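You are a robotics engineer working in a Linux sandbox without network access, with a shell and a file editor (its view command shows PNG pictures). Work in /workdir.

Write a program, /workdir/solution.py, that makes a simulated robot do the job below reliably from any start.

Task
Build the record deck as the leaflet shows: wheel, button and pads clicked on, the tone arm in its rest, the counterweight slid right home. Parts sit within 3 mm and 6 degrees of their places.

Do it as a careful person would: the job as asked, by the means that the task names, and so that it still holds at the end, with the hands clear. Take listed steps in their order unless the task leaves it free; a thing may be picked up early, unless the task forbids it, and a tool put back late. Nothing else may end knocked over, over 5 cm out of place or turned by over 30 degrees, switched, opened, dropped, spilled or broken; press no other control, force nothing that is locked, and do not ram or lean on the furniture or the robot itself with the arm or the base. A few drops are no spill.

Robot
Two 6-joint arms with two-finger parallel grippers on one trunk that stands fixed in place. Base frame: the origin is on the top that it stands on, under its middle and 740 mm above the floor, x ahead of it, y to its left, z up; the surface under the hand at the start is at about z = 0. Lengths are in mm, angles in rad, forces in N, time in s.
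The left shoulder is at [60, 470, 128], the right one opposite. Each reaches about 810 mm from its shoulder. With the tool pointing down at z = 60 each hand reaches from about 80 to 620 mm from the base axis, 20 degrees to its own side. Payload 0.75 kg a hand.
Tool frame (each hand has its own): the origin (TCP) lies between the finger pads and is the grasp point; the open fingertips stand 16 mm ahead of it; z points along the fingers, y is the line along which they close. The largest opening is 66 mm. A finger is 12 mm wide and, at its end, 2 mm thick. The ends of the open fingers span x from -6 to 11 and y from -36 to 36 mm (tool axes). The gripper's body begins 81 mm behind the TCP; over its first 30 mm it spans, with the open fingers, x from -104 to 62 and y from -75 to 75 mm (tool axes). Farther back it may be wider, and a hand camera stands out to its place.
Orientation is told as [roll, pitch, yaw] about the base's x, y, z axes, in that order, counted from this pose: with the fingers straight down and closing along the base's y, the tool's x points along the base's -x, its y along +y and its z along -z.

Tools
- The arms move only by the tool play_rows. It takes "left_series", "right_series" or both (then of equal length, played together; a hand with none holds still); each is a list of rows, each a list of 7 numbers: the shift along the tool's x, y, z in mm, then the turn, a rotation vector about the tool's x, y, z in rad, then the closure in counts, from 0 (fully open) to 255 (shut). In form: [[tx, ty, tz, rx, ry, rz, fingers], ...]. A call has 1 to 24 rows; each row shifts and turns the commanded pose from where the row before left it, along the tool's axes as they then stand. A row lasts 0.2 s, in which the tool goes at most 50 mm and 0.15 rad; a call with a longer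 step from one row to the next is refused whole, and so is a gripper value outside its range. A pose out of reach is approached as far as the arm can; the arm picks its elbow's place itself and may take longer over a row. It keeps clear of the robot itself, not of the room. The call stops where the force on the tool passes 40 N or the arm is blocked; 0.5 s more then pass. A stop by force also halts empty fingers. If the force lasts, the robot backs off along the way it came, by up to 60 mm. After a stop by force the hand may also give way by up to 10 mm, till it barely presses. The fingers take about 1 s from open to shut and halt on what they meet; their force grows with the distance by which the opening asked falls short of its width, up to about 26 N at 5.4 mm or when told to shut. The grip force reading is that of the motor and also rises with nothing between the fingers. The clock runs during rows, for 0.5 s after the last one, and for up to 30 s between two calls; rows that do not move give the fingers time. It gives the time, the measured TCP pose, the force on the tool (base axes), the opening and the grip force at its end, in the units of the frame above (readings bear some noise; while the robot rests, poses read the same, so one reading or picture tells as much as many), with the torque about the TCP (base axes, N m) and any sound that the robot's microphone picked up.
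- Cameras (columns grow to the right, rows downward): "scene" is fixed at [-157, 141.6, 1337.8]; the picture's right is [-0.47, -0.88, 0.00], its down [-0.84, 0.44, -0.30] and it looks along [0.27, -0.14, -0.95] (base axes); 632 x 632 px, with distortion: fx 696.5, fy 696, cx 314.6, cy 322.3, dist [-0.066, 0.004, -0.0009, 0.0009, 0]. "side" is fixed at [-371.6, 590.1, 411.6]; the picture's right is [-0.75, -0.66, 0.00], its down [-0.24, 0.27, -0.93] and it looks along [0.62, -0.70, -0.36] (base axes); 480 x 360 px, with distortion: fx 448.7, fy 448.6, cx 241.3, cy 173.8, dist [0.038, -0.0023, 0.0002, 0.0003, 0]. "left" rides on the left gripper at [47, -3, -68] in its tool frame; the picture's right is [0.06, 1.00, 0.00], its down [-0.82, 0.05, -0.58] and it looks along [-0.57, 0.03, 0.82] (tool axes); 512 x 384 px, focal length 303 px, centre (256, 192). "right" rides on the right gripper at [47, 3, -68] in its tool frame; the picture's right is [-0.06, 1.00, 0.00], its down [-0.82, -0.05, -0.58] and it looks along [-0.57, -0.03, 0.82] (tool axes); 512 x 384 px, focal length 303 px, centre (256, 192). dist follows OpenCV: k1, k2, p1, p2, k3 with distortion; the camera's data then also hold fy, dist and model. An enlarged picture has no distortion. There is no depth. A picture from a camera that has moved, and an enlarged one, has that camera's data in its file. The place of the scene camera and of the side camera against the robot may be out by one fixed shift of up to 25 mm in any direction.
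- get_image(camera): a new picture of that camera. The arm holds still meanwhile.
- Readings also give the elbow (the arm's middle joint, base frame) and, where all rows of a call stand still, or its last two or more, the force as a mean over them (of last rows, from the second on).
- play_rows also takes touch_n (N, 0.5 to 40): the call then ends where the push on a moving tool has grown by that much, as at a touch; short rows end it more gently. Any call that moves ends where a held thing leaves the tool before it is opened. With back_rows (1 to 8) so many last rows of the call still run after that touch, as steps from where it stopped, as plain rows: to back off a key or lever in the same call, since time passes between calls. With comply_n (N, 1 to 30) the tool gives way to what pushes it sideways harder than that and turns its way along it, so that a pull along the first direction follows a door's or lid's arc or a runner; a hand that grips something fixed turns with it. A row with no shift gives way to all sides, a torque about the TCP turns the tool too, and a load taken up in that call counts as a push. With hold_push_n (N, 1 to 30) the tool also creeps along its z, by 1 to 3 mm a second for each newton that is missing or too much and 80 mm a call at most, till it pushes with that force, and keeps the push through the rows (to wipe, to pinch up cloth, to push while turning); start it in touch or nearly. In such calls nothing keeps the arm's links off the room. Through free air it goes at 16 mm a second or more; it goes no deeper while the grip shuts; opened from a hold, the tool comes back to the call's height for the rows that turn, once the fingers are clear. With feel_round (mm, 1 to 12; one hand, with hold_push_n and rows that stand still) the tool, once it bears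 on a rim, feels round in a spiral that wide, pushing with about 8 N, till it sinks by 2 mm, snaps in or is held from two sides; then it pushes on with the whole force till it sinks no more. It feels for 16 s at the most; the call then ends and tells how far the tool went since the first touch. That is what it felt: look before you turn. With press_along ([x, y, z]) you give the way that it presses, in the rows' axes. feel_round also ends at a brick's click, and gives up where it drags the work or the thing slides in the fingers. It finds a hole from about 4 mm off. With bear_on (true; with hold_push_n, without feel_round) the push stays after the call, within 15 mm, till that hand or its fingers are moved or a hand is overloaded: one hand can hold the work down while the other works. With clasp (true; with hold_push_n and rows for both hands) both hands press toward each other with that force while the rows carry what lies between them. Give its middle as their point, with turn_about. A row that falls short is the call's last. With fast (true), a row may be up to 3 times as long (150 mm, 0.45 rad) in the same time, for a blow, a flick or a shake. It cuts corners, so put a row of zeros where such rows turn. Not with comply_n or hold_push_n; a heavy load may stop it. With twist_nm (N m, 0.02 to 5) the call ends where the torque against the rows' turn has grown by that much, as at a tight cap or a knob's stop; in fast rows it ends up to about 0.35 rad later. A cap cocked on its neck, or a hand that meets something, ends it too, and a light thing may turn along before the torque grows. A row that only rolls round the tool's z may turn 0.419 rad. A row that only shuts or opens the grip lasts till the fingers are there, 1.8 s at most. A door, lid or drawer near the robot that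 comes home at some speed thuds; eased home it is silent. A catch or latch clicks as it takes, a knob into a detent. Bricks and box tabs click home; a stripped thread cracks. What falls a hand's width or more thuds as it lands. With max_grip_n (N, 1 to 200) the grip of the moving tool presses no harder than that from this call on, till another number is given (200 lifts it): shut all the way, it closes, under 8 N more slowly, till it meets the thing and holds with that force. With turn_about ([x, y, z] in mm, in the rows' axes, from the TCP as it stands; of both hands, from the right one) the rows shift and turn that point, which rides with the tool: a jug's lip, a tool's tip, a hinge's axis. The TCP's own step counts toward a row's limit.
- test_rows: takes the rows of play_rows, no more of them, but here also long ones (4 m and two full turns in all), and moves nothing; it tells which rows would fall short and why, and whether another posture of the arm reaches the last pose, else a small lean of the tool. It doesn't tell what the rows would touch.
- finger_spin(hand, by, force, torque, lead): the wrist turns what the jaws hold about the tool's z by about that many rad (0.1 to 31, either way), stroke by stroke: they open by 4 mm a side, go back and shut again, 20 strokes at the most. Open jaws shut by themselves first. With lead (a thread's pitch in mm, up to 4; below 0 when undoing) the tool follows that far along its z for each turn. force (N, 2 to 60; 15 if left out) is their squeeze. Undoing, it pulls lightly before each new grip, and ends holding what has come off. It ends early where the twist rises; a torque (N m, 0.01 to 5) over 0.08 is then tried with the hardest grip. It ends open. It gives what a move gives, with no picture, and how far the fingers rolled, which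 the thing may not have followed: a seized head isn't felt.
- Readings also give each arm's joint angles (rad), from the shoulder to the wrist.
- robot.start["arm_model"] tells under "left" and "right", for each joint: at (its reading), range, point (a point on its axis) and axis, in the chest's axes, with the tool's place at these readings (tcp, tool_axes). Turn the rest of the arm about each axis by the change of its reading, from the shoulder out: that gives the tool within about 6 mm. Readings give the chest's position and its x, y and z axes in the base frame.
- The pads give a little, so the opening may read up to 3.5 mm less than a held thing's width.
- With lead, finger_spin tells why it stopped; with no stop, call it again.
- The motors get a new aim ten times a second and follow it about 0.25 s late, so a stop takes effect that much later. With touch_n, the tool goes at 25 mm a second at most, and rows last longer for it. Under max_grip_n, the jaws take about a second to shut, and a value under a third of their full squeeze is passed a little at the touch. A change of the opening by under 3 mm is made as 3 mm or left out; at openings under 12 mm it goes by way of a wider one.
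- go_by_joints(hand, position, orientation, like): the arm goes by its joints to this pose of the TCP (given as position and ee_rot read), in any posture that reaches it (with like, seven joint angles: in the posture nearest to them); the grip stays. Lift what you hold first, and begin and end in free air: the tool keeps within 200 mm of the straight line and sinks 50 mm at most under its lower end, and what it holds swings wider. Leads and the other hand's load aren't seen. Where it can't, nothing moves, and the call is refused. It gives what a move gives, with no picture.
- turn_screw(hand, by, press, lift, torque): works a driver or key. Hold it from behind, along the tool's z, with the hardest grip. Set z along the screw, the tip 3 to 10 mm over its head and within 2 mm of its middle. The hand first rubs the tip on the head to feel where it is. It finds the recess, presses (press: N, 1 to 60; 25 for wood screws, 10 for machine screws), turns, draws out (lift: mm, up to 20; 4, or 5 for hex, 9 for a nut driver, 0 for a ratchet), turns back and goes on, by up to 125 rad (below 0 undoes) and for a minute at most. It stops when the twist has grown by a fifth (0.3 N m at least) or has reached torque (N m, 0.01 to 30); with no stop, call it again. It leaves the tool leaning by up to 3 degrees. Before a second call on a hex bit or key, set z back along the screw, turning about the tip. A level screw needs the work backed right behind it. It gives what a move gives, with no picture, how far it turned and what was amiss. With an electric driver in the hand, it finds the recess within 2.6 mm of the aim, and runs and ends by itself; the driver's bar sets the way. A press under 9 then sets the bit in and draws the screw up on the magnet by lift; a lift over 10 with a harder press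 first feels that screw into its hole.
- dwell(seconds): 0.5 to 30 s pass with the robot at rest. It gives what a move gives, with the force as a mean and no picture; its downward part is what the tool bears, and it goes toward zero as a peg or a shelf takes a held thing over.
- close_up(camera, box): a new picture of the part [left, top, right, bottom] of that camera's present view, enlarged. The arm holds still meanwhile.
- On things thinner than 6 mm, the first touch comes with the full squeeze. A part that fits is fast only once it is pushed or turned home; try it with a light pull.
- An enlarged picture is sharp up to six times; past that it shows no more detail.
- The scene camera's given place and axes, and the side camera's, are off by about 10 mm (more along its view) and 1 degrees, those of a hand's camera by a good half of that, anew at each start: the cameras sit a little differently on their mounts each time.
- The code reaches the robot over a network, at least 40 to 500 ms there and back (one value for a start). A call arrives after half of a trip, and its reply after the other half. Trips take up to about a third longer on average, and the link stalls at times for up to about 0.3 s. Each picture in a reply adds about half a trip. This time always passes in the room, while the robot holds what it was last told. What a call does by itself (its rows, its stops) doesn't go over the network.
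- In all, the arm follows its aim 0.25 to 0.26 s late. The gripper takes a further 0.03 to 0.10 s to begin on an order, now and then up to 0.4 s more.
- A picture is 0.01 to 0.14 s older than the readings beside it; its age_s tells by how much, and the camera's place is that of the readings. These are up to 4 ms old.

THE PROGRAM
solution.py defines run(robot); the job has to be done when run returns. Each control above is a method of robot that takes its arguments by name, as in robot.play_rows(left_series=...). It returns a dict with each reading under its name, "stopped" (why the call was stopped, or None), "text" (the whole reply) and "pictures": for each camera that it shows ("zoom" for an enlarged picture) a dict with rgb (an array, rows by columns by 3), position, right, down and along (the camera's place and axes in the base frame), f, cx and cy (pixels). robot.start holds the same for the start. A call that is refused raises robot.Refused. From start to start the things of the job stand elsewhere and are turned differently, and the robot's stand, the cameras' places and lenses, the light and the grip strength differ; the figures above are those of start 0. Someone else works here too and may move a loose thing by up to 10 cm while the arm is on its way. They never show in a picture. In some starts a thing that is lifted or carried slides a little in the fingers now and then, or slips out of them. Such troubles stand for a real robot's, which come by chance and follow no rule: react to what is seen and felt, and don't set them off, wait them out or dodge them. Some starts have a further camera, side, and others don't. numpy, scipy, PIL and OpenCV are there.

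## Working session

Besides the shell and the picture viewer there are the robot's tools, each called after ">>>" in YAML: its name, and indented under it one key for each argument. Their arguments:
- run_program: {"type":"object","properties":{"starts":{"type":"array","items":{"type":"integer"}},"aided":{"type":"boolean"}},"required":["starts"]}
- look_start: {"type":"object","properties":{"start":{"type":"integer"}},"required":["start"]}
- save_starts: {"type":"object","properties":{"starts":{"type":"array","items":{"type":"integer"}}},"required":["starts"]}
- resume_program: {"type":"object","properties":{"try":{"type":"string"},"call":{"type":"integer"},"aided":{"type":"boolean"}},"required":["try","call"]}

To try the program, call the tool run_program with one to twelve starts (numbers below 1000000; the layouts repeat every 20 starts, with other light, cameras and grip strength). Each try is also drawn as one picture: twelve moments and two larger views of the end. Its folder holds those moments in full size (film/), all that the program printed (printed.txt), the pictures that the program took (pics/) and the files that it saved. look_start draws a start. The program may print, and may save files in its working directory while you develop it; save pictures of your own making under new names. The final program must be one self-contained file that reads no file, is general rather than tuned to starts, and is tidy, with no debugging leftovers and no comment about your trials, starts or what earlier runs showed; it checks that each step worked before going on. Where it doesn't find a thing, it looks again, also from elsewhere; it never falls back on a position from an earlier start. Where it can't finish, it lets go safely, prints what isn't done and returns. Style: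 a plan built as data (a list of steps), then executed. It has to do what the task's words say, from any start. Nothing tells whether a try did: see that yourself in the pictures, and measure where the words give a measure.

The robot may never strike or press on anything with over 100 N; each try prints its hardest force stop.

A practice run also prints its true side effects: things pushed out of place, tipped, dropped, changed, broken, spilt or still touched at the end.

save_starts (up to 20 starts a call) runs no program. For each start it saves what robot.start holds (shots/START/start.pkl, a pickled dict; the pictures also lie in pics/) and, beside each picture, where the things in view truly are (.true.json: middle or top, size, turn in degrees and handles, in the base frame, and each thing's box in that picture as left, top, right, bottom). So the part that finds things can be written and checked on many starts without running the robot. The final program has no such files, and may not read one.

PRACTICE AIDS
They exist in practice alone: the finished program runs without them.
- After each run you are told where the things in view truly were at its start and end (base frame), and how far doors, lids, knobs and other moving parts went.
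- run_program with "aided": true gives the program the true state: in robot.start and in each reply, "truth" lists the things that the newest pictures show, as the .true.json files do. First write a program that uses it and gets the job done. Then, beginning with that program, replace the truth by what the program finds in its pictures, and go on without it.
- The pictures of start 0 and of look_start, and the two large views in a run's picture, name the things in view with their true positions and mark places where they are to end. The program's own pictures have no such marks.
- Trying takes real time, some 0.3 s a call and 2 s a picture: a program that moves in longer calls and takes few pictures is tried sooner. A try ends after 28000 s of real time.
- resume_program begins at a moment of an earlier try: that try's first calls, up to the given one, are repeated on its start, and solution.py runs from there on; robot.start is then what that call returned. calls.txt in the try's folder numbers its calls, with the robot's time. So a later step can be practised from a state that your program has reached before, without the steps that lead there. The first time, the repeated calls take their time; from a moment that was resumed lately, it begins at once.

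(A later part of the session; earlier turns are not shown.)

```bash
cd /workdir && cat dev/cfg.json && cat build.sh && wc -l src/* && cat src/60_hand.py
```

```text
{"pkl":1,"attempts":6,"restyaw":6}
#!/bin/bash
# usage: build.sh [extra files...]  -> solution.py
cd /workdir
python3 - "$@" <<'PY'
import glob,sys
parts=[open(f).read().rstrip('\n') for f in sorted(glob.glob('src/*.py'))+sys.argv[1:]]
open('solution.py','w').write('\n\n\n'.join(parts)+'\n')
PY
python3 -m py_compile solution.py && wc -l solution.py
    10 src/00_head.py
    78 src/10_geometry.py
   152 src/20_shapes.py
   246 src/30_views.py
    85 src/40_kinematics.py
   113 src/50_parts.py
   111 src/55_bench.py
   337 src/60_hand.py
    80 src/65_calibration.py
   219 src/70_grasps.py
   240 src/72_search.py
    23 src/75_plan.py
   107 src/80_shop.py
   150 src/82_survey.py
   453 src/85_work.py
    26 src/90_run.py
  2430 total
# ---------------------------------------------------------------- one arm with its gripper and camera

# What an arm's readings don't tell: six joint offsets, a step of the camera's mount, a step of the arm's base.
FLAW_SPREAD = np.r_[np.array([0.5, 0.4, 0.4, 2, 2, 2]) * DEG, 6, 6, 6, np.full(3, 0.6 * DEG),
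                    5, 4, 1.5, np.array([0.3, 0.4, 0.1]) * DEG]
FULL_OPENING = 66.0
SHAKE = 1.3
LEVELS = (100, 130, 170, 220, 290, 70, 0)
DRAWN_IN = np.array([-22, 100, 0, 102]) * DEG


class Setback(Exception):
    """Something went otherwise than planned."""


def closure_for(opening):
    return int(np.clip(round(255 * (1 - opening / FULL_OPENING)), 0, 255))


class Hand:
    """Poses are true ones, in the base frame, unless they are called told (as the motors read them)."""

    def __init__(self, robot, name):
        self.robot, self.name = robot, name
        self.flaws = np.zeros(len(FLAW_SPREAD))
        self.note(robot.start)
        self.told_mount = inv(self.told) @ View(robot.start["pictures"][name]).told
        self.aim, self.closure, self.trim = self.told, 0, np.zeros(6)
        self.load, self.load_pose, self.heard_click = None, None, False

    def note(self, reply):
        self.reply = reply
        self.told = told_pose(reply, self.name)
        self.q = joints_at(self.name, self.told, told_joints(reply, self.name))
        self.opening = reply[self.name + "_gripper_width"]
        return reply

    def tool_at(self, q, flaws=None):
        flaws = self.flaws if flaws is None else flaws
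        return nudged(chain(self.name, q + flaws[:6])[2], flaws[12:], SHOULDER[self.name])

    def mount(self, flaws=None):
        return self.told_mount @ nudged(np.eye(4), (self.flaws if flaws is None else flaws)[6:12])

    @property
    def tool(self):
        return self.tool_at(self.q)

    @property
    def held(self):
        """The pose of the load."""
        return self.tool @ self.load_pose

    def postures(self, T):
        """The joint readings at which the tool truly is at T."""
        base = nudged(np.eye(4), self.flaws[12:], SHOULDER[self.name])
        return [q - self.flaws[:6] for q in postures(self.name, inv(base) @ T)]

    def joints_for(self, T, near):
        """The posture for T that lies nearest to another, as far as the joints go."""
        q = min(self.postures(T) or [near], key=lambda q: norm(q - near))
        return np.clip(q, JOINT_RANGE[:, 0] + 2.5 * DEG, JOINT_RANGE[:, 1] - 2.5 * DEG)

    def posture(self, T, near=None):
        """A sound posture for T (if given, close to another), or None."""
        sound = [q for q in self.postures(T) if joint_room(q) > 4 * DEG and abs(q[4]) > 10 * DEG and q[2] > 24 * DEG
                 and (near is None or (abs(q - near).max() < 50 * DEG and q[4] * near[4] > 0))]
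        return min(sound, key=lambda q: abs(q[3]) + 0.4 * abs(q[5]), default=None)

    def body(self, opening=None):
        """Points on the gripper and on what it holds, in the tool's frame."""
        points = gripper_points(round(self.opening if opening is None else opening))
        return points if self.load is None else np.vstack([points, apply(self.load_pose, self.load.shape.corners)])

    def as_things(self, q):
        """The gripper and the arm's links in a posture, with room round them."""
        places = chain(self.name, q)[0][[1, 2, 4, 5]]
        links = [block((-55, -55, -30), (55, 55, norm(end - start)), place=pose(start, swing(Z, end - start)))
                 for start, end in zip(places, places[1:])]
        gripper = Shape(*fingers(0).solids, *[block(low - 20, high + 20) for low, high in PALM_BOXES])
        return [Thing("gripper", gripper, self.tool_at(q)), Thing("arm", Shape(*links), np.eye(4))]

    def raised(self, q, level):
        """A posture like q in which the hand is above a level, drawn in if the arm would be too short."""
        T = self.tool_at(q)
        rise = level - apply(T, self.body())[:, 2].min()
        inward = unit((SHOULDER[self.name] - chain(self.name, q)[0][4]) * (1, 1, 0))
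        for draw in (0, 0.2, -0.2, 0.4, 0.7, -0.5, 1.0):
            higher = q if rise < 1 else self.posture(shifted(T, rise * (Z + draw * inward)), q)
            if higher is not None:
                return higher
        return None

    def is_clear(self, start, end, relief, margin, gap):
        """Whether the joints' straight way between two postures keeps clear of things."""
        body = self.body()
        return all(relief.gap(np.vstack([apply(self.tool_at(q), body), link_points(self.name, q)]), margin) > gap
                   for q in np.linspace(start, end, 2 + int(abs(end - start).max() / (2 * DEG))))

    def exits(self, q, relief, gap):
        """The postures to which the hand can rise from q, by their levels."""
        raised = {level: self.raised(q, level) for level in LEVELS}
        return {level: up for level, up in raised.items() if up is not None and self.is_clear(q, up, relief, 2, gap)}

    def route(self, goal, relief):
        """Postures that lead over everything from above the hand to above a goal."""
        ups, overs = self.exits(self.q, relief, -4), self.exits(goal, relief, 0)
        is_near = norm(self.tool_at(goal)[:2, 3] - self.tool[:2, 3]) < 100
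        for margin in (18, 7, 2):
            is_free = functools.partial(self.is_clear, relief=relief, margin=margin, gap=22)
            for level in sorted(LEVELS) if is_near else LEVELS:
                if level in ups and level in overs and is_free(ups[level], overs[level]):
                    return [ups[level], overs[level]]
            way = self.detour(ups.values(), overs.values(), goal, is_free)
            if way:
                return way
        raise Setback(f"the {self.name} arm has no clear way")

    def detour(self, ups, overs, goal, is_free):
        """A way from one of some postures to one of some others by the fewest stops with the arm drawn in, or None."""
        stops = set(itertools.product((self.q[0], self.q[0] / 2, goal[0] / 2, goal[0]), (self.q[5], 0, goal[5])))
        ways = [[up] for up in ups]
        for way in ways:
            over = next((q for q in overs if len(way) > 1 and is_free(way[-1], q)), None)
            if over is not None:
                return way + [over]
            for waist, spin in sorted(stops, key=lambda stop: norm(stop - (self.q + goal)[[0, 5]] / 2)):
                if is_free(way[-1], np.r_[waist, DRAWN_IN, spin]):
                    stops.remove((waist, spin))
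                    ways.append(way + [np.r_[waist, DRAWN_IN, spin]])
        return None

    def transit(self, goal, relief):
        """Goes to a posture: straight up, over everything by the joints, and straight down."""
        up, *onward = self.route(goal, relief)
        if up is not self.q:
            self.move((self.tool_at(up), 120))
        for q in onward:
            self.travel(q)
        if onward[-1] is not goal:
            self.move((self.tool_at(goal), 100))

    def travel(self, q):
        """Goes by the joints to these readings, by halves where the robot finds the way too roundabout."""
        middle, half = slack_band(self.name, q)
        ahead = q + middle + half * np.clip((q - self.q) / FRICTION, -1, 1)
        aim = chain(self.name, ahead)[2]
        try:
            reply = self.robot.go_by_joints(
                hand=self.name, position=aim[:3, 3].tolist(),
                orientation=Rotation.from_matrix(aim[:3, :3] @ TOOL_DOWN).as_euler("xyz").tolist(),
                like=np.insert(ahead * joint_signs(self.name), 2, 0).tolist())
        except self.robot.Refused as why:
            if abs(q - self.q).max() < 20 * DEG:
                raise Setback(f"the {self.name} arm won't go there ({why})")
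            self.travel((self.q + q) / 2)
            self.travel(q)
        else:
            self.arrive(reply, aim)

    def anchor(self):
        """Tells the arm to stay where it is, whatever it was aiming at."""
        self.travel(self.q)

    def play(self, aims, **options):
        """Plays rows through some aims for the joints."""
        rows, ends = [], [self.aim]
        for aim in aims:
            way = difference(chain(self.name, aim)[2], ends[-1])
            start, count = ends[-1], 1 + int(max(norm(way[:3]) / 48, norm(way[3:]) / 0.14))
            for k in range(count):
                step = inv(ends[-1]) @ nudged(start, way * (k + 1) / count)
                shift, spin = step[:3, 3].round(1), turn_of(step).round(4)
                rows.append([*shift.tolist(), *spin.tolist(), self.closure])
                ends.append(ends[-1] @ pose(shift, turn(spin)))
        for first in range(0, len(rows), 24):
            reply = self.robot.play_rows(**{self.name + "_series": rows[first:first + 24]}, **options)
            self.arrive(reply, ends[min(first + 24, len(rows))])

    def arrive(self, reply, aim):
        self.note(reply)
        self.aim = self.told if reply["stopped"] else aim
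        self.heard_click |= bool(re.search("heard.*(snap|click)", reply["text"]))
        if reply["stopped"] or "out of reach" in reply["text"]:
            raise Setback(reply["stopped"] or f"the {self.name} arm fell short")

    def move(self, *legs, loose=(), **options):
        """Goes straight from pose to pose; each leg is (pose, speed in mm a second).

        Each joint is led by what its friction will hold back, but the loose ones are shaken
        instead, so that they give way to the least push.
        """
        start, path = self.tool, [self.q]
        for end, speed in legs:
            way = difference(end, start)
            count = 1 + int(max(norm(way[:3]) / (0.2 * speed), norm(way[3:]) / 0.12))
            for k in range(count):
                path.append(self.joints_for(nudged(start, way * (k + 1) / count), path[-1]))
            start = end
        aims = []
        for k in [*range(1, len(path)), len(path) - 1]:
            middle, half = slack_band(self.name, path[k])
            ways = np.clip((path[min(k + 1, len(path) - 1)] - path[max(k - 2, 0)]) / (0.25 * FRICTION), -1, 1)
            ways[list(loose)] = SHAKE * (-1) ** len(aims)
            aims.append(path[k] + middle + self.trim + half * ways)
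        self.play(aims + [path[-1] + middle + self.trim], **options)

    def levers(self, point):
        """How a point that rides with the tool moves, and how the tool turns, with each joint."""
        J = jacobian(self.name, self.q)
        return np.vstack([J[:3] + np.cross(J[3:].T, point - self.tool[:3, 3]).T, J[3:]])

    def light_joints(self, axis):
        return steering(jacobian(self.name, self.q), axis)[0]

    def ease(self, change, loose, rows=6, bend=0.0):
        """Changes the posture by a little while the loose joints are shaken free of their friction."""
        middle, half = slack_band(self.name, self.q)
        change = change * min(1.0, 3 * DEG / (abs(change).max() + 1e-9))
        ways, rest = np.sign(change), self.q + middle + self.trim + bend
        aims = []
        for k in range(rows):
            ways[loose] = SHAKE * (-1) ** k
            aims.append(rest + change * min(1, (k + 1) / (rows - 3)) + half * ways)
        self.play(aims + [rest + change])

    def bend_for(self, force, point):
        """How far the joints' aims have to lead for the tool to put a force on a point."""
        return 1e-3 * (force @ self.levers(point)[:3]) / STIFFNESS

    def stiffen(self, force):
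        """Takes up the joints' slack, so that the fingertips stand still against a push."""
        middle, half = slack_band(self.name, self.q)
        self.play([self.q + middle + np.clip(self.bend_for(force, self.tool[:3, 3]), -0.8 * half, 0.8 * half)])

    def correction(self, rider, goal, with_turn, driving=True):
        """The change of a few joints that takes a frame riding with the tool to a goal: two light ones steer it,
        one may drive it along the goal's z axis, and the last may turn it about that axis."""
        light, now = self.light_joints(goal[:3, 2]), self.tool @ rider
        to_goal = np.kron(np.eye(2), goal[:3, :3].T)
        levers, way = to_goal @ self.levers(now[:3, 3]), to_goal @ difference(goal, now)
        drive = min((j for j in range(5) if j not in light),
                    key=lambda j: norm(np.linalg.solve(levers[:3, [*light, j]] + 1e-6 * np.eye(3), Z)))
        joints, rows = light + [drive] * driving + [5] * with_turn, [0, 1] + [2] * driving + [5] * with_turn
        change = np.zeros(6)
        change[joints] = np.linalg.solve(levers[np.ix_(rows, joints)], way[rows])
        return change, light + [5] * with_turn

    def miss(self, rider, goal):
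        """Where a frame riding with the tool stands against a goal, in the goal's axes."""
        return difference(inv(goal) @ self.tool @ rider, np.eye(4))

    def settle(self, rider, goal, with_turn=False):
        """Lines a riding frame up with a goal's z axis, and learns by how much the light joints fall short."""
        goal = goal @ pose(self.miss(rider, goal)[2] * Z)
        for _ in range(6):
            change, light = self.correction(rider, goal, with_turn, driving=norm(self.miss(rider, goal)[2]) > 2)
            wanted = self.q + change
            self.ease(change, light)
            self.trim[light] = np.clip(self.trim + 0.6 * (wanted - self.q), -DEG, DEG)[light]
            miss = self.miss(rider, goal)
            if norm(miss[:2]) < 0.4 and not (with_turn and abs(miss[5]) > 0.3 * DEG):
                return

    def drive(self, rider, goal, most, with_turn=False):
        """Drives a riding frame down a goal's z axis in short strokes, pressing harder while it lags.

        Ends at the goal, at a click, or where the most force gets it no farther; gives the way that is left.
        """
        force, stroke = 0.0, 3.0
        left = self.miss(rider, goal)[2]
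        while left > 0.3 and not self.heard_click:
            stroke = min(stroke, left + 1)
            try:
                self.ease(*self.correction(rider, goal @ pose((left - stroke) * Z), with_turn),
                          bend=self.bend_for(-force * goal[:3, 2], (self.tool @ rider)[:3, 3]))
            except Setback as why:
                if "force" not in str(why):
                    raise
                break
            gained, left = left - self.miss(rider, goal)[2], self.miss(rider, goal)[2]
            if gained < 0.5 and force >= most:
                break
            lag = 1 - gained / stroke
            force = float(np.clip(force + (5 * lag if lag > 0.3 or lag < 0 else 0), 0, most))
            stroke = 3.0 if lag > 0.3 or force else 6.0
        return left

    def set_opening(self, opening, **options):
        self.closure = closure_for(opening)
        self.play([self.q + slack_band(self.name, self.q)[0] + self.trim], **options)

    def viewpoint(self, point, yaw, lean, distance):
        """The tool's pose at which the camera looks at a point; yaw counts from the arm's own direction."""
        x, y, _ = point - SHOULDER[self.name]
        R = turn(Z * (math.atan2(y, x) + yaw)) @ turn(-Y * lean) @ TOOL_DOWN
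        return pose(point - R @ apply(self.mount(), distance * Z), R)

    def view_of(self, picture):
        view = View(picture)
        view.q = joints_at(self.name, view.told @ inv(self.told_mount), self.q)
        return self.orient(view)

    def orient(self, view):
        """Sets a view's camera, and marks the fingers in it, by the flaws as they are now known."""
        view.tool = self.tool_at(view.q)
        view.camera = view.tool @ self.mount()
        view.covered[:] = 0
        view.cover(fingers(self.opening), view.tool)
        return view

    def outlook(self):
        """A view in the tool's frame that marks what the fingers and the load hide from the camera."""
        view = View(self.robot.start["pictures"][self.name], self.mount())
        view.cover(fingers(self.opening), np.eye(4))
        if self.load:
            view.cover(self.load.shape, self.load_pose)
        return view

    def look(self, points=None):
        """The camera's whole picture, or an enlarged one of the part that holds some points."""
        if points is None:
            return self.view_of(self.robot.get_image(camera=self.name)["pictures"][self.name])
        whole = self.outlook()
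        box = whole.box_round(whole.pixels(apply(inv(self.tool), points)))
        return self.view_of(self.robot.close_up(camera=self.name, box=box)["pictures"]["zoom"])

    def mosaic(self):
        """A top view, pieced together from enlarged quarters of the camera's picture."""
        size = self.outlook().size
        boxes = [np.round(np.r_[corner * size, (corner + 0.55) * size]).astype(int).tolist()
                 for corner in np.array([(0, 0), (0.45, 0), (0, 0.45), (0.45, 0.45)])]
        tiles = [self.view_of(self.robot.close_up(camera=self.name, box=box)["pictures"]["zoom"]) for box in boxes]
        eye = tiles[0].eye
        rim = np.vstack([tile.on_level(tile.size * [(0, 0), (0, 1), (1, 0), (1, 1)], 0) for tile in tiles])[:, :2]
        return top_view(tiles, np.maximum(rim.min(axis=0), eye[:2] - eye[2]), np.minimum(rim.max(axis=0), eye[:2] + eye[2]),
                        500 / eye[2])
```

```bash
cd /workdir && cat src/00_head.py src/10_geometry.py src/40_kinematics.py src/70_grasps.py src/75_plan.py
```

```text
import collections
import contextlib
import functools
import itertools
import math
import re

import cv2
import numpy as np
from scipy.spatial.transform import Rotation
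# ---------------------------------------------------------------- geometry

X, Y, Z = np.eye(3)
DEG = math.pi / 180


def unit(v):
    v = np.asarray(v, float)
    return v / (np.linalg.norm(v, axis=-1, keepdims=True) + 1e-12)


def norm(v):
    return float(np.linalg.norm(v))


def turn(vector):
    """The rotation matrix of a rotation vector."""
    return cv2.Rodrigues(np.asarray(vector, float))[0]


def turn_of(rotation):
    return Rotation.from_matrix(rotation[:3, :3]).as_rotvec()


def angle_between(a, b):
    return math.acos(float(np.clip(unit(a) @ unit(b), -1, 1)))


def swing(a, b):
    """The shortest rotation that takes direction a to direction b."""
    axis = np.cross(a, b)
    if norm(axis) < 1e-9:
        axis = np.cross(a, X if abs(unit(a)[0]) < 0.9 else Y)
    return turn(unit(axis) * angle_between(a, b))


def ramp(values, low, high):
    return np.clip((values - low) / (high - low), 0, 1)


def wrap(angle, period=2 * math.pi):
    return (angle + period / 2) % period - period / 2


def pose(position=(0, 0, 0), rotation=None):
    T = np.eye(4)
    T[:3, 3] = position
    if rotation is not None:
        T[:3, :3] = rotation
    return T


def inv(T):
    return pose(-T[:3, :3].T @ T[:3, 3], T[:3, :3].T)


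def apply(T, points):
    return np.asarray(points, float) @ T[:3, :3].T + T[:3, 3]


def shifted(T, shift):
    return pose(T[:3, 3] + shift, T[:3, :3])


def nudged(T, step, about=None):
    """T shifted by step[:3] and turned by step[3:] about a point, all in the outer frame."""
    about = T[:3, 3] if about is None else about
    R = turn(step[3:])
    return pose(about + step[:3] + R @ (T[:3, 3] - about), R @ T[:3, :3])


def difference(A, B):
    """The step that nudges B onto A."""
    return np.r_[A[:3, 3] - B[:3, 3], turn_of(A[:3, :3] @ B[:3, :3].T)]


def heading(T):
    return math.atan2(T[1, 0], T[0, 0])
# ---------------------------------------------------------------- the arms' kinematics

SHOULDER = {"left": np.array([60.0, 470, 128]), "right": np.array([60.0, -470, 128])}
JOINT_AXES = (Z, Y, Y, Z, Y, Z)
LINKS = np.array([[0, 0, 0], [59.5, 0, 300], [0, 0, 200], [0, 0, 100], [0, 0, 105], [0, 0, 94.9]])
JOINT_RANGE = np.array([[-175, 175], [-104, 70], [2, 178], [-175, 175], [-105, 126], [-175, 175]]) * DEG
TOOL_DOWN = np.diag([-1.0, 1.0, -1.0])
LINK_WEIGHTS = np.array([0, 0.8, 0.33, 0.4, 0.12, 0.55]) * 9.81e-3
LINK_MIDDLES = np.array([0, 0.7, 0.5, 0.5, 0.5, -0.3])
SAG = np.array([0, 0.21, 0.11, 0.95, 0.47, 0]) * DEG
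FRICTION = np.array([0.17, 0.55, 0.48, 0.17, 0.27, 0.22]) * DEG
FRICTION_UNDER_LOAD = np.array([0, 0.09, 0, 0, 0, 0]) * DEG
STIFFNESS = np.array([3, 3.5, 7, 1.35, 2.5, 1.25]) / DEG


def chain(hand, q):
    """The six joints' places and axes, and the tool's pose."""
    p, R, places, axes = SHOULDER[hand], np.eye(3), [], []
    for angle, axis, link in zip(q, JOINT_AXES, LINKS):
        places.append(p)
        axes.append(R @ axis)
        R = R @ turn(axis * angle)
        p = p + R @ link
    return np.array(places), np.array(axes), pose(p, R)


def jacobian(hand, q):
    places, axes, T = chain(hand, q)
    return np.c_[np.cross(axes, T[:3, 3] - places), axes].T


def postures(hand, T):
    """The elbow-up joint angles (two wrist flips) that put the tool at T; none if out of reach."""
    wrist = T[:3, 3] - T[:3, 2] * LINKS[4:, 2].sum() - SHOULDER[hand]
    upper, fore, bend = norm(LINKS[1]), LINKS[2:4, 2].sum(), math.atan2(LINKS[1, 0], LINKS[1, 2])
    cosine = (wrist @ wrist - upper ** 2 - fore ** 2) / (2 * upper * fore)
    if abs(cosine) > 0.995:
        return []
    elbow = math.acos(cosine)
    waist = math.atan2(wrist[1], wrist[0])
    shoulder = (math.atan2(math.hypot(wrist[0], wrist[1]), wrist[2]) - bend
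                - math.atan2(fore * math.sin(elbow), upper + fore * cosine))
    M = (turn(Z * waist) @ turn(Y * (shoulder + elbow + bend))).T @ T[:3, :3]
    roll, pitch = math.atan2(M[1, 2], M[0, 2]), math.acos(float(np.clip(M[2, 2], -1, 1)))
    spin = math.atan2(M[2, 1], -M[2, 0])
    return [np.array([waist, shoulder, elbow + bend, wrap(roll + flip), math.cos(flip) * pitch, wrap(spin + flip)])
            for flip in (0, math.pi)]


def joint_room(q):
    """The least distance of any joint from its end."""
    return float(np.minimum(q - JOINT_RANGE[:, 0], JOINT_RANGE[:, 1] - q).min())


def told_pose(reply, hand):
    return pose(reply[hand + "_position"], Rotation.from_euler("xyz", reply[hand + "_ee_rot"]).as_matrix() @ TOOL_DOWN)


def joint_signs(hand):
    return np.array([-1, 1, 1, -1, 1, -1]) if hand == "left" else np.ones(6)


def told_joints(reply, hand):
    return np.delete(np.array(reply[hand + "_joint angles"], float), 2) * joint_signs(hand)


def joints_at(hand, T, near):
    """The joint angles for T that lie nearest to some others (those themselves if T is out of reach)."""
    return min(postures(hand, T) or [near], key=lambda q: norm(q - near))


def slack_band(hand, q):
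    """The middle and the half width of the band in which a joint's aim can lie without moving it."""
    places, axes, T = chain(hand, q)
    middles = places + (np.vstack([places[1:], T[:3, 3]]) - places) * LINK_MIDDLES[:, None]
    levers = np.array([LINK_WEIGHTS[j:] @ (middles[j:] - places[j]) for j in range(6)])
    torques = axes[:, 1] * levers[:, 0] - axes[:, 0] * levers[:, 1]
    return -SAG * torques, FRICTION + FRICTION_UNDER_LOAD * abs(torques)


def steering(levers, axis):
    """Two light joints that steer a point across an axis, and the least lever that they have."""
    across = levers[:3] - np.outer(axis, axis @ levers[:3])
    pairs = [(pair, np.linalg.svd(across[:, pair], compute_uv=False)[-1]) for pair in ([3, 4], [0, 4], [0, 3])]
    return pairs[0] if pairs[0][1] > 85 else max(pairs, key=lambda pair: pair[1])
# ---------------------------------------------------------------- how the parts can be held

FINGER_MIDDLE, PAD_MIDDLE, PAD_END = 3.7, 3.0, 14.8
LEANS = [sign * angle * DEG for angle in (0, 12, 24, 34, 42, 50, 60, 75, 90, 105, 120, 130, 138, 146, 160, 180)
         for sign in ((1, -1) if 0 < angle < 180 else (1,))]
ANY_TURN = [pose(rotation=turn(Z * k * 15 * DEG)) for k in range(24)]
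HALF_TURNS = ANY_TURN[::12]
STEEPEST = 58 * DEG
HOVER = 55.0
CAMERA_PLACE = np.array([47.0, 0, -68])
ROOM_COST = {18: 0.0, 11: 0.2, 7: 0.6, 4: 1.6, 2: 4.5}

Grasp = collections.namedtuple("Grasp", "tool width cost")
Hold = collections.namedtuple("Hold", "cost part q opening short")
Carry = collections.namedtuple("Carry", "cost hand grasp take leave")


class Kind:
    """A kind of part.

    Its grips are (width, from z, to z[, place]) of the lines along which the pads may touch it, its crown is
    (opening, z) for fingertips that press it home, and its rests are the tilts at which it lies on a level top.
    """

    def __init__(self, shape, grips, crown, rests, is_round=True, two_ended=False):
        self.shape, self.grips, self.crown, self.is_round, self.two_ended = shape, grips, crown, is_round, two_ended
        self.rests = [self.resting(tilt * DEG) for tilt in rests]
        self.turns = ANY_TURN if is_round else ANY_TURN[:1]
        self.middle = (shape.corners.min(axis=0) + shape.corners.max(axis=0)) / 2 * (Z if is_round else 1)
        self.flip = pose(2 * self.middle, turn(Y * math.pi))

    def resting(self, tilt):
        T = pose(rotation=turn(Y * tilt))
        corners = apply(T, self.shape.corners)
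        return shifted(T, -np.r_[corners[:, :2].mean(axis=0), corners[:, 2].min()])

    def aliases(self, T):
        """The poses that leave the part as it is at T; the first has its y axis level."""
        if self.is_round and abs(T[2, 2]) < 0.995:
            level = unit(np.cross(Z, T[:3, 2]))
            T = pose(T[:3, 3], np.c_[np.cross(level, T[:3, 2]), level, T[:3, 2]])
        ends = [T, T @ self.flip] if self.two_ended else [T]
        return [end @ spin for end in ends for spin in self.turns]

    def doubt(self, tool, width):
        """How badly, in mm, the hand's camera tells the sideways place of the part's end in a grasp."""
        eye = apply(tool, CAMERA_PLACE)
        points, tangents = self.shape.outline(eye, 1.5)
        seen = ~fingers(width - 2).hides(apply(inv(tool), points), CAMERA_PLACE)
        pull = np.cross(tangents[seen], unit(points[seen] - eye))
        rows = np.c_[pull, np.cross(points[seen], pull)] / 0.25
        covariance = np.linalg.inv(rows.T @ rows + np.linalg.inv(spread(2, 3 * DEG)))
        return math.sqrt(covariance[0, 0] + covariance[1, 1])

    def grasps(self):
        """Poses of the tool in the part's frame, the firmest first."""
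        found, leans = {}, LEANS if len(self.rests) > 1 or abs(self.rests[0][2, 2]) < 0.9 else LEANS[:5]
        for width, low, high, *place in self.grips:
            place = place[0] if place else np.eye(4)
            line = np.outer(np.arange(low + 0.25, high, 0.5), Z)
            skin = np.vstack([solid.skin(step)[0] for solid, step in zip(fingers(width + 1).solids, (2, 2, 4, 4))])
            for lean, bite, level in itertools.product(leans, (3.5, 6, 9, 14), np.linspace(low, high, 7)[1:-1]):
                tool = pose(level * Z, turn(Y * lean) @ TOOL_DOWN) @ pose((-PAD_MIDDLE, 0, bite - PAD_END))
                x, _, z = apply(inv(tool), line).T
                held = 0.5 * ((abs(x - PAD_MIDDLE) < 5.5) & (z > -8) & (z < PAD_END - 1)).sum()
                tool = place @ tool
                key = (round(lean, 2), *np.round(tool[:3, 3] / 2.5), *np.round(tool[:3, 1]))
                if held >= 5 and key not in found and self.shape.depth(apply(tool, skin)).max() < 0:
                    found[key] = Grasp(tool, width, 36 / min(held, 18) + 2 / bite + 6 * self.doubt(tool, width))
        return sorted([*found.values(), *self.end_grasps()], key=lambda grasp: grasp.cost)

    def end_grasps(self):
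        """Grasps of a short round part by its two ends, in which it can be drawn out of a tight spot."""
        length = 2 * self.middle[2]
        return [Grasp(pose(self.middle, turn(X * side * math.pi / 2)) @ pose((-PAD_MIDDLE, 0, bite - PAD_END)),
                      length, 5 + 6 / bite) for side in (1, -1) for bite in (3.5, 6) if self.is_round and length < 35]


KINDS = {
    "bearing": Kind(BEARING, [(24, 22, 31), (15.8, 1, 21)], (15, 31), (0, 80.5, 180)),
    "spindle": Kind(SPINDLE, [(7, 41, 71), (20, 31, 39)], (13, 39), (90,)),
    "wheel": Kind(WHEEL, [(23, 16, 29.5)], (8, 30), (0, 90, 180)),
    "button": Kind(BUTTON, [(26, 0, 15.5)], (8, 17), (0, 90, 180)),
    "platter": Kind(PLATTER, [(15, 0, 13.8, third @ pose((27, 0, 0)) @ half) for third in THIRDS for half in HALF_TURNS],
                    (22, 14), (0,), is_round=False),
    "pad": Kind(PAD, [(22, 0, 10.5)], (8, 12), (0, 90, 180)),
    "rest": Kind(REST, [(17, 56, 72, half) for half in HALF_TURNS], (12, 72), (90, -90), is_round=False),
    "pillar": Kind(PILLAR, [(18, 30, 60)], (12, 60), (95.4,)),
    "tone arm": Kind(TONE_ARM, [(22, 0, 18.5, half) for half in HALF_TURNS], (8, 20), (0,), is_round=False),
    "weight": Kind(WEIGHT, [(22.8, 0, 12)], None, (0, 90), two_ended=True),
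}


def strain(q):
    """A cost for working in a posture that is nearly stretched, nearly singular or near a joint's end."""
    elbow, wrist, room = q[2] / DEG, abs(q[4]) / DEG, joint_room(q) / DEG
    return max(0, 65 - elbow) ** 2 / 150 + max(0, 30 - wrist) / 8 + max(0, 14 - room) / 4


def base_room(hand, q, opening):
    """The margin that the gripper keeps from the zone round its arm's base, into which the robot won't take it."""
    x, y, z = (apply(chain(hand, q)[2], gripper_points(opening)) - SHOULDER[hand] * (1, 1, 0)).T
    way = np.clip(z - 78, np.hypot(x, y) - 117, np.hypot(x, y) - 58).min()
    return max((margin for margin in Relief.MARGINS if margin <= way), default=0)


class Station:
    """Some poses of a part, at one of which it is to be taken or, given the way out, to be left.

    The hand may let go of it as far as leeway short of its place. Holds like the shunned ones cost more.
    """

    def __init__(self, poses, relief, way_out=None, leeway=0, shunned=()):
        self.poses, self.relief, self.way_out, self.leeway, self.shunned = np.array(poses), relief, way_out, leeway, shunned

    def offers(self, hands, grasps):
        """The carries that some hands can begin here in some grasps, the cheapest first."""
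        holds = ((hand, grasp, self.hold(hand, grasp)) for grasp in grasps for hand in hands)
        return sorted((Carry(grasp.cost + hold.cost, hand, grasp, hold, None) for hand, grasp, hold in holds if hold),
                      key=lambda offer: offer.cost)

    def best_of(self, offers, limit=math.inf):
        """The cheapest of some carries that can end here, under a limit, or None."""
        best = None
        for offer in offers:
            leave = offer.cost < limit and self.hold(offer.hand, offer.grasp, limit - offer.cost)
            if leave:
                limit = offer.cost + leave.cost
                best = offer._replace(cost=limit, leave=leave)
        return best

    def hold(self, hand, grasp, limit=math.inf):
        """The cheapest way, under a limit, for a hand to have the part here in this grasp, or None."""
        best, leans = None, np.arccos(np.clip(-self.poses[:, 2, :3] @ grasp.tool[:3, 2], -1, 1))
        for part, lean in zip(self.poses[leans < STEEPEST], leans[leans < STEEPEST]):
            best = self.hold_at(hand, grasp, part, (lean / (35 * DEG)) ** 2, best.cost if best else limit) or best
        return best

    def hold_at(self, hand, grasp, part, cost, limit):
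        tool, way_out = part @ grasp.tool, self.way_out
        q = hand.posture(tool) if cost < limit else None
        if q is None:
            return None
        cost += strain(q) + 0.1 * abs(q[3]) + 0.05 * abs(q[5])
        cost += 3 * sum(abs(q - other).max() < 20 * DEG for other in self.shunned)
        if way_out is not None:
            cost += max(0, 80 - steering(jacobian(hand.name, q), way_out)[1]) / 12
        if cost >= limit:
            return None
        back = -HOVER * tool[:3, 2]
        ends = [hand.posture(shifted(tool, way), q) for way in (back, 40 * (Z if way_out is None else way_out))]
        if any(end is None for end in ends) or self.relief.gap(link_points(hand.name, q), 18) < 10:
            return None
        cost += 0.3 * sum(strain(end) for end in ends)
        ways = [0.2 * back, 0.5 * back, back]
        if way_out is None:
            choices = [(grasp.width + extra, 0, price) for extra, price in ((18, 0), (12, 0.4), (8, 1.5))]
        else:
            choices = [(grasp.width + 9, short, 0.25 * short) for short in range(0, int(self.leeway) + 1, 2)]
            ways += [12 * way_out, 30 * way_out]
        best = None
        for opening, short, price in choices:
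            if cost + price >= limit:
                break
            points = apply(tool, gripper_points(round(opening))) + (short * way_out if short else 0)
            room = self.relief.room(points, 1.5)
            room = room and min(room, self.relief.room(np.vstack([points + way for way in ways]), 1.5),
                                *(base_room(hand.name, at, round(opening)) for at in (q, ends[0])))
            if room and cost + price + ROOM_COST[room] < limit:
                limit = cost + price + ROOM_COST[room]
                best = Hold(limit, part, q, opening, short)
        return best


def free_spots(relief, hand, radius, count=2):
    """Level places on the table or the boards with room for a part, the best for this hand first."""
    disc = np.array([r * turn(Z * a)[:, 0] for r in (0, 0.5, 1) for a in np.arange(16) * math.pi / 8])
    rated = []
    for x, y in itertools.product(range(110, 441, 15), range(-480, 481, 15)):
        spot = np.array([x, y, 0.0])
        reach = norm((spot - SHOULDER[hand.name])[:2])
        floor = relief.under(spot + radius * disc, 2)
        if 250 < reach < 480 and floor.max() < 12 and np.ptp(floor) < 2 and np.ptp(relief.under(spot + radius * disc, 7)) < 2:
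            crowd = sum(np.minimum(relief.under(spot + r * disc, 18), 90).mean() for r in (60, 120))
            rated.append((crowd + abs(reach - 360) / 10 + max(0, abs(y) - 400) / 4, x, y, floor.max()))
    spots = []
    for _, *spot in sorted(rated):
        if len(spots) < count and all(norm(other - spot) > 90 for other in spots):
            spots.append(np.array(spot))
    return spots


def stopovers(relief, hand, kind):
    """Poses in which a part could be set down."""
    radius = 6 + max(np.hypot(*apply(rest, kind.shape.corners)[:, :2].T).max() for rest in kind.rests)
    return [pose(spot, turn(Z * yaw)) @ rest for spot in free_spots(relief, hand, radius) for rest in kind.rests
            for yaw in (np.arange(12) * 30 * DEG if abs(rest[2, 2]) < 0.99 or not kind.is_round else [0])]


def next_carry(hands, kind, source, target):
    """The cheapest carry toward a target, or None, and whether it gets there; if not, it ends at a stopover.

    Where no stopover is known to lead on, any will do that sets the part free.
    """
    takes = source.offers(hands, kind.grasps)
    direct = target.best_of(takes)
    if not takes or (direct and direct.cost < 11):
        return direct, True
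    best, limit, leaves = None, direct.cost - 2 if direct else math.inf, target.offers(hands, kind.grasps)
    stops = [kind.aliases(T) for hand in hands for T in stopovers(source.relief, hand, kind)]
    for poses in stops:
        onward = Station(poses, source.relief).best_of(leaves, limit - takes[0].cost)
        first = onward and Station(poses, source.relief, Z, 4).best_of(takes, limit - onward.cost)
        if first:
            best, limit = first, first.cost + onward.cost
    if best is None and direct is None and stops:
        best = Station(np.concatenate(stops), source.relief, Z, 4).best_of(takes[:20])
    return best or direct, best is None
# ---------------------------------------------------------------- the leaflet's steps

# A part goes onto another, to a seat in that one's frame, by sliding a depth along the seat's z axis.
Step = collections.namedtuple("Step", "part onto seat depth clicks", defaults=[False])

PLAN = [
    Step("bearing", "plinth", pose((*BEARING_AT, -21.4)), 21.4),
    Step("spindle", "bearing", pose((0, 0, 0.5)), 30.5),
    Step("wheel", "plinth", pose((*WHEEL_AT, 3.2)), 10.8, clicks=True),
    Step("button", "plinth", pose((*BUTTON_AT, 3.2)), 10.8, clicks=True),
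    Step("platter", "spindle", pose((0, 0, 39)), 34),
    Step("pad 1", "platter", THIRDS[0] @ pose((56, 0, 13.8)), 7.2, clicks=True),
    Step("pad 2", "platter", THIRDS[2] @ pose((56, 0, 13.8)), 7.2, clicks=True),
    Step("pad 3", "platter", THIRDS[1] @ pose((56, 0, 13.8)), 7.2, clicks=True),
    Step("rest", "plinth", pose((*REST_AT, -21.4)), 21.4),
    Step("pillar", "plinth", pose((*PILLAR_AT, -21.4)), 21.4),
    Step("tone arm", "pillar", pose((0, 0, 60)), 12),
    Step("weight", "tone arm", pose((11, 0, 8), swing(Z, X)), 23),
]


def kind_of(name):
    return KINDS[name.rstrip(" 123")]
```

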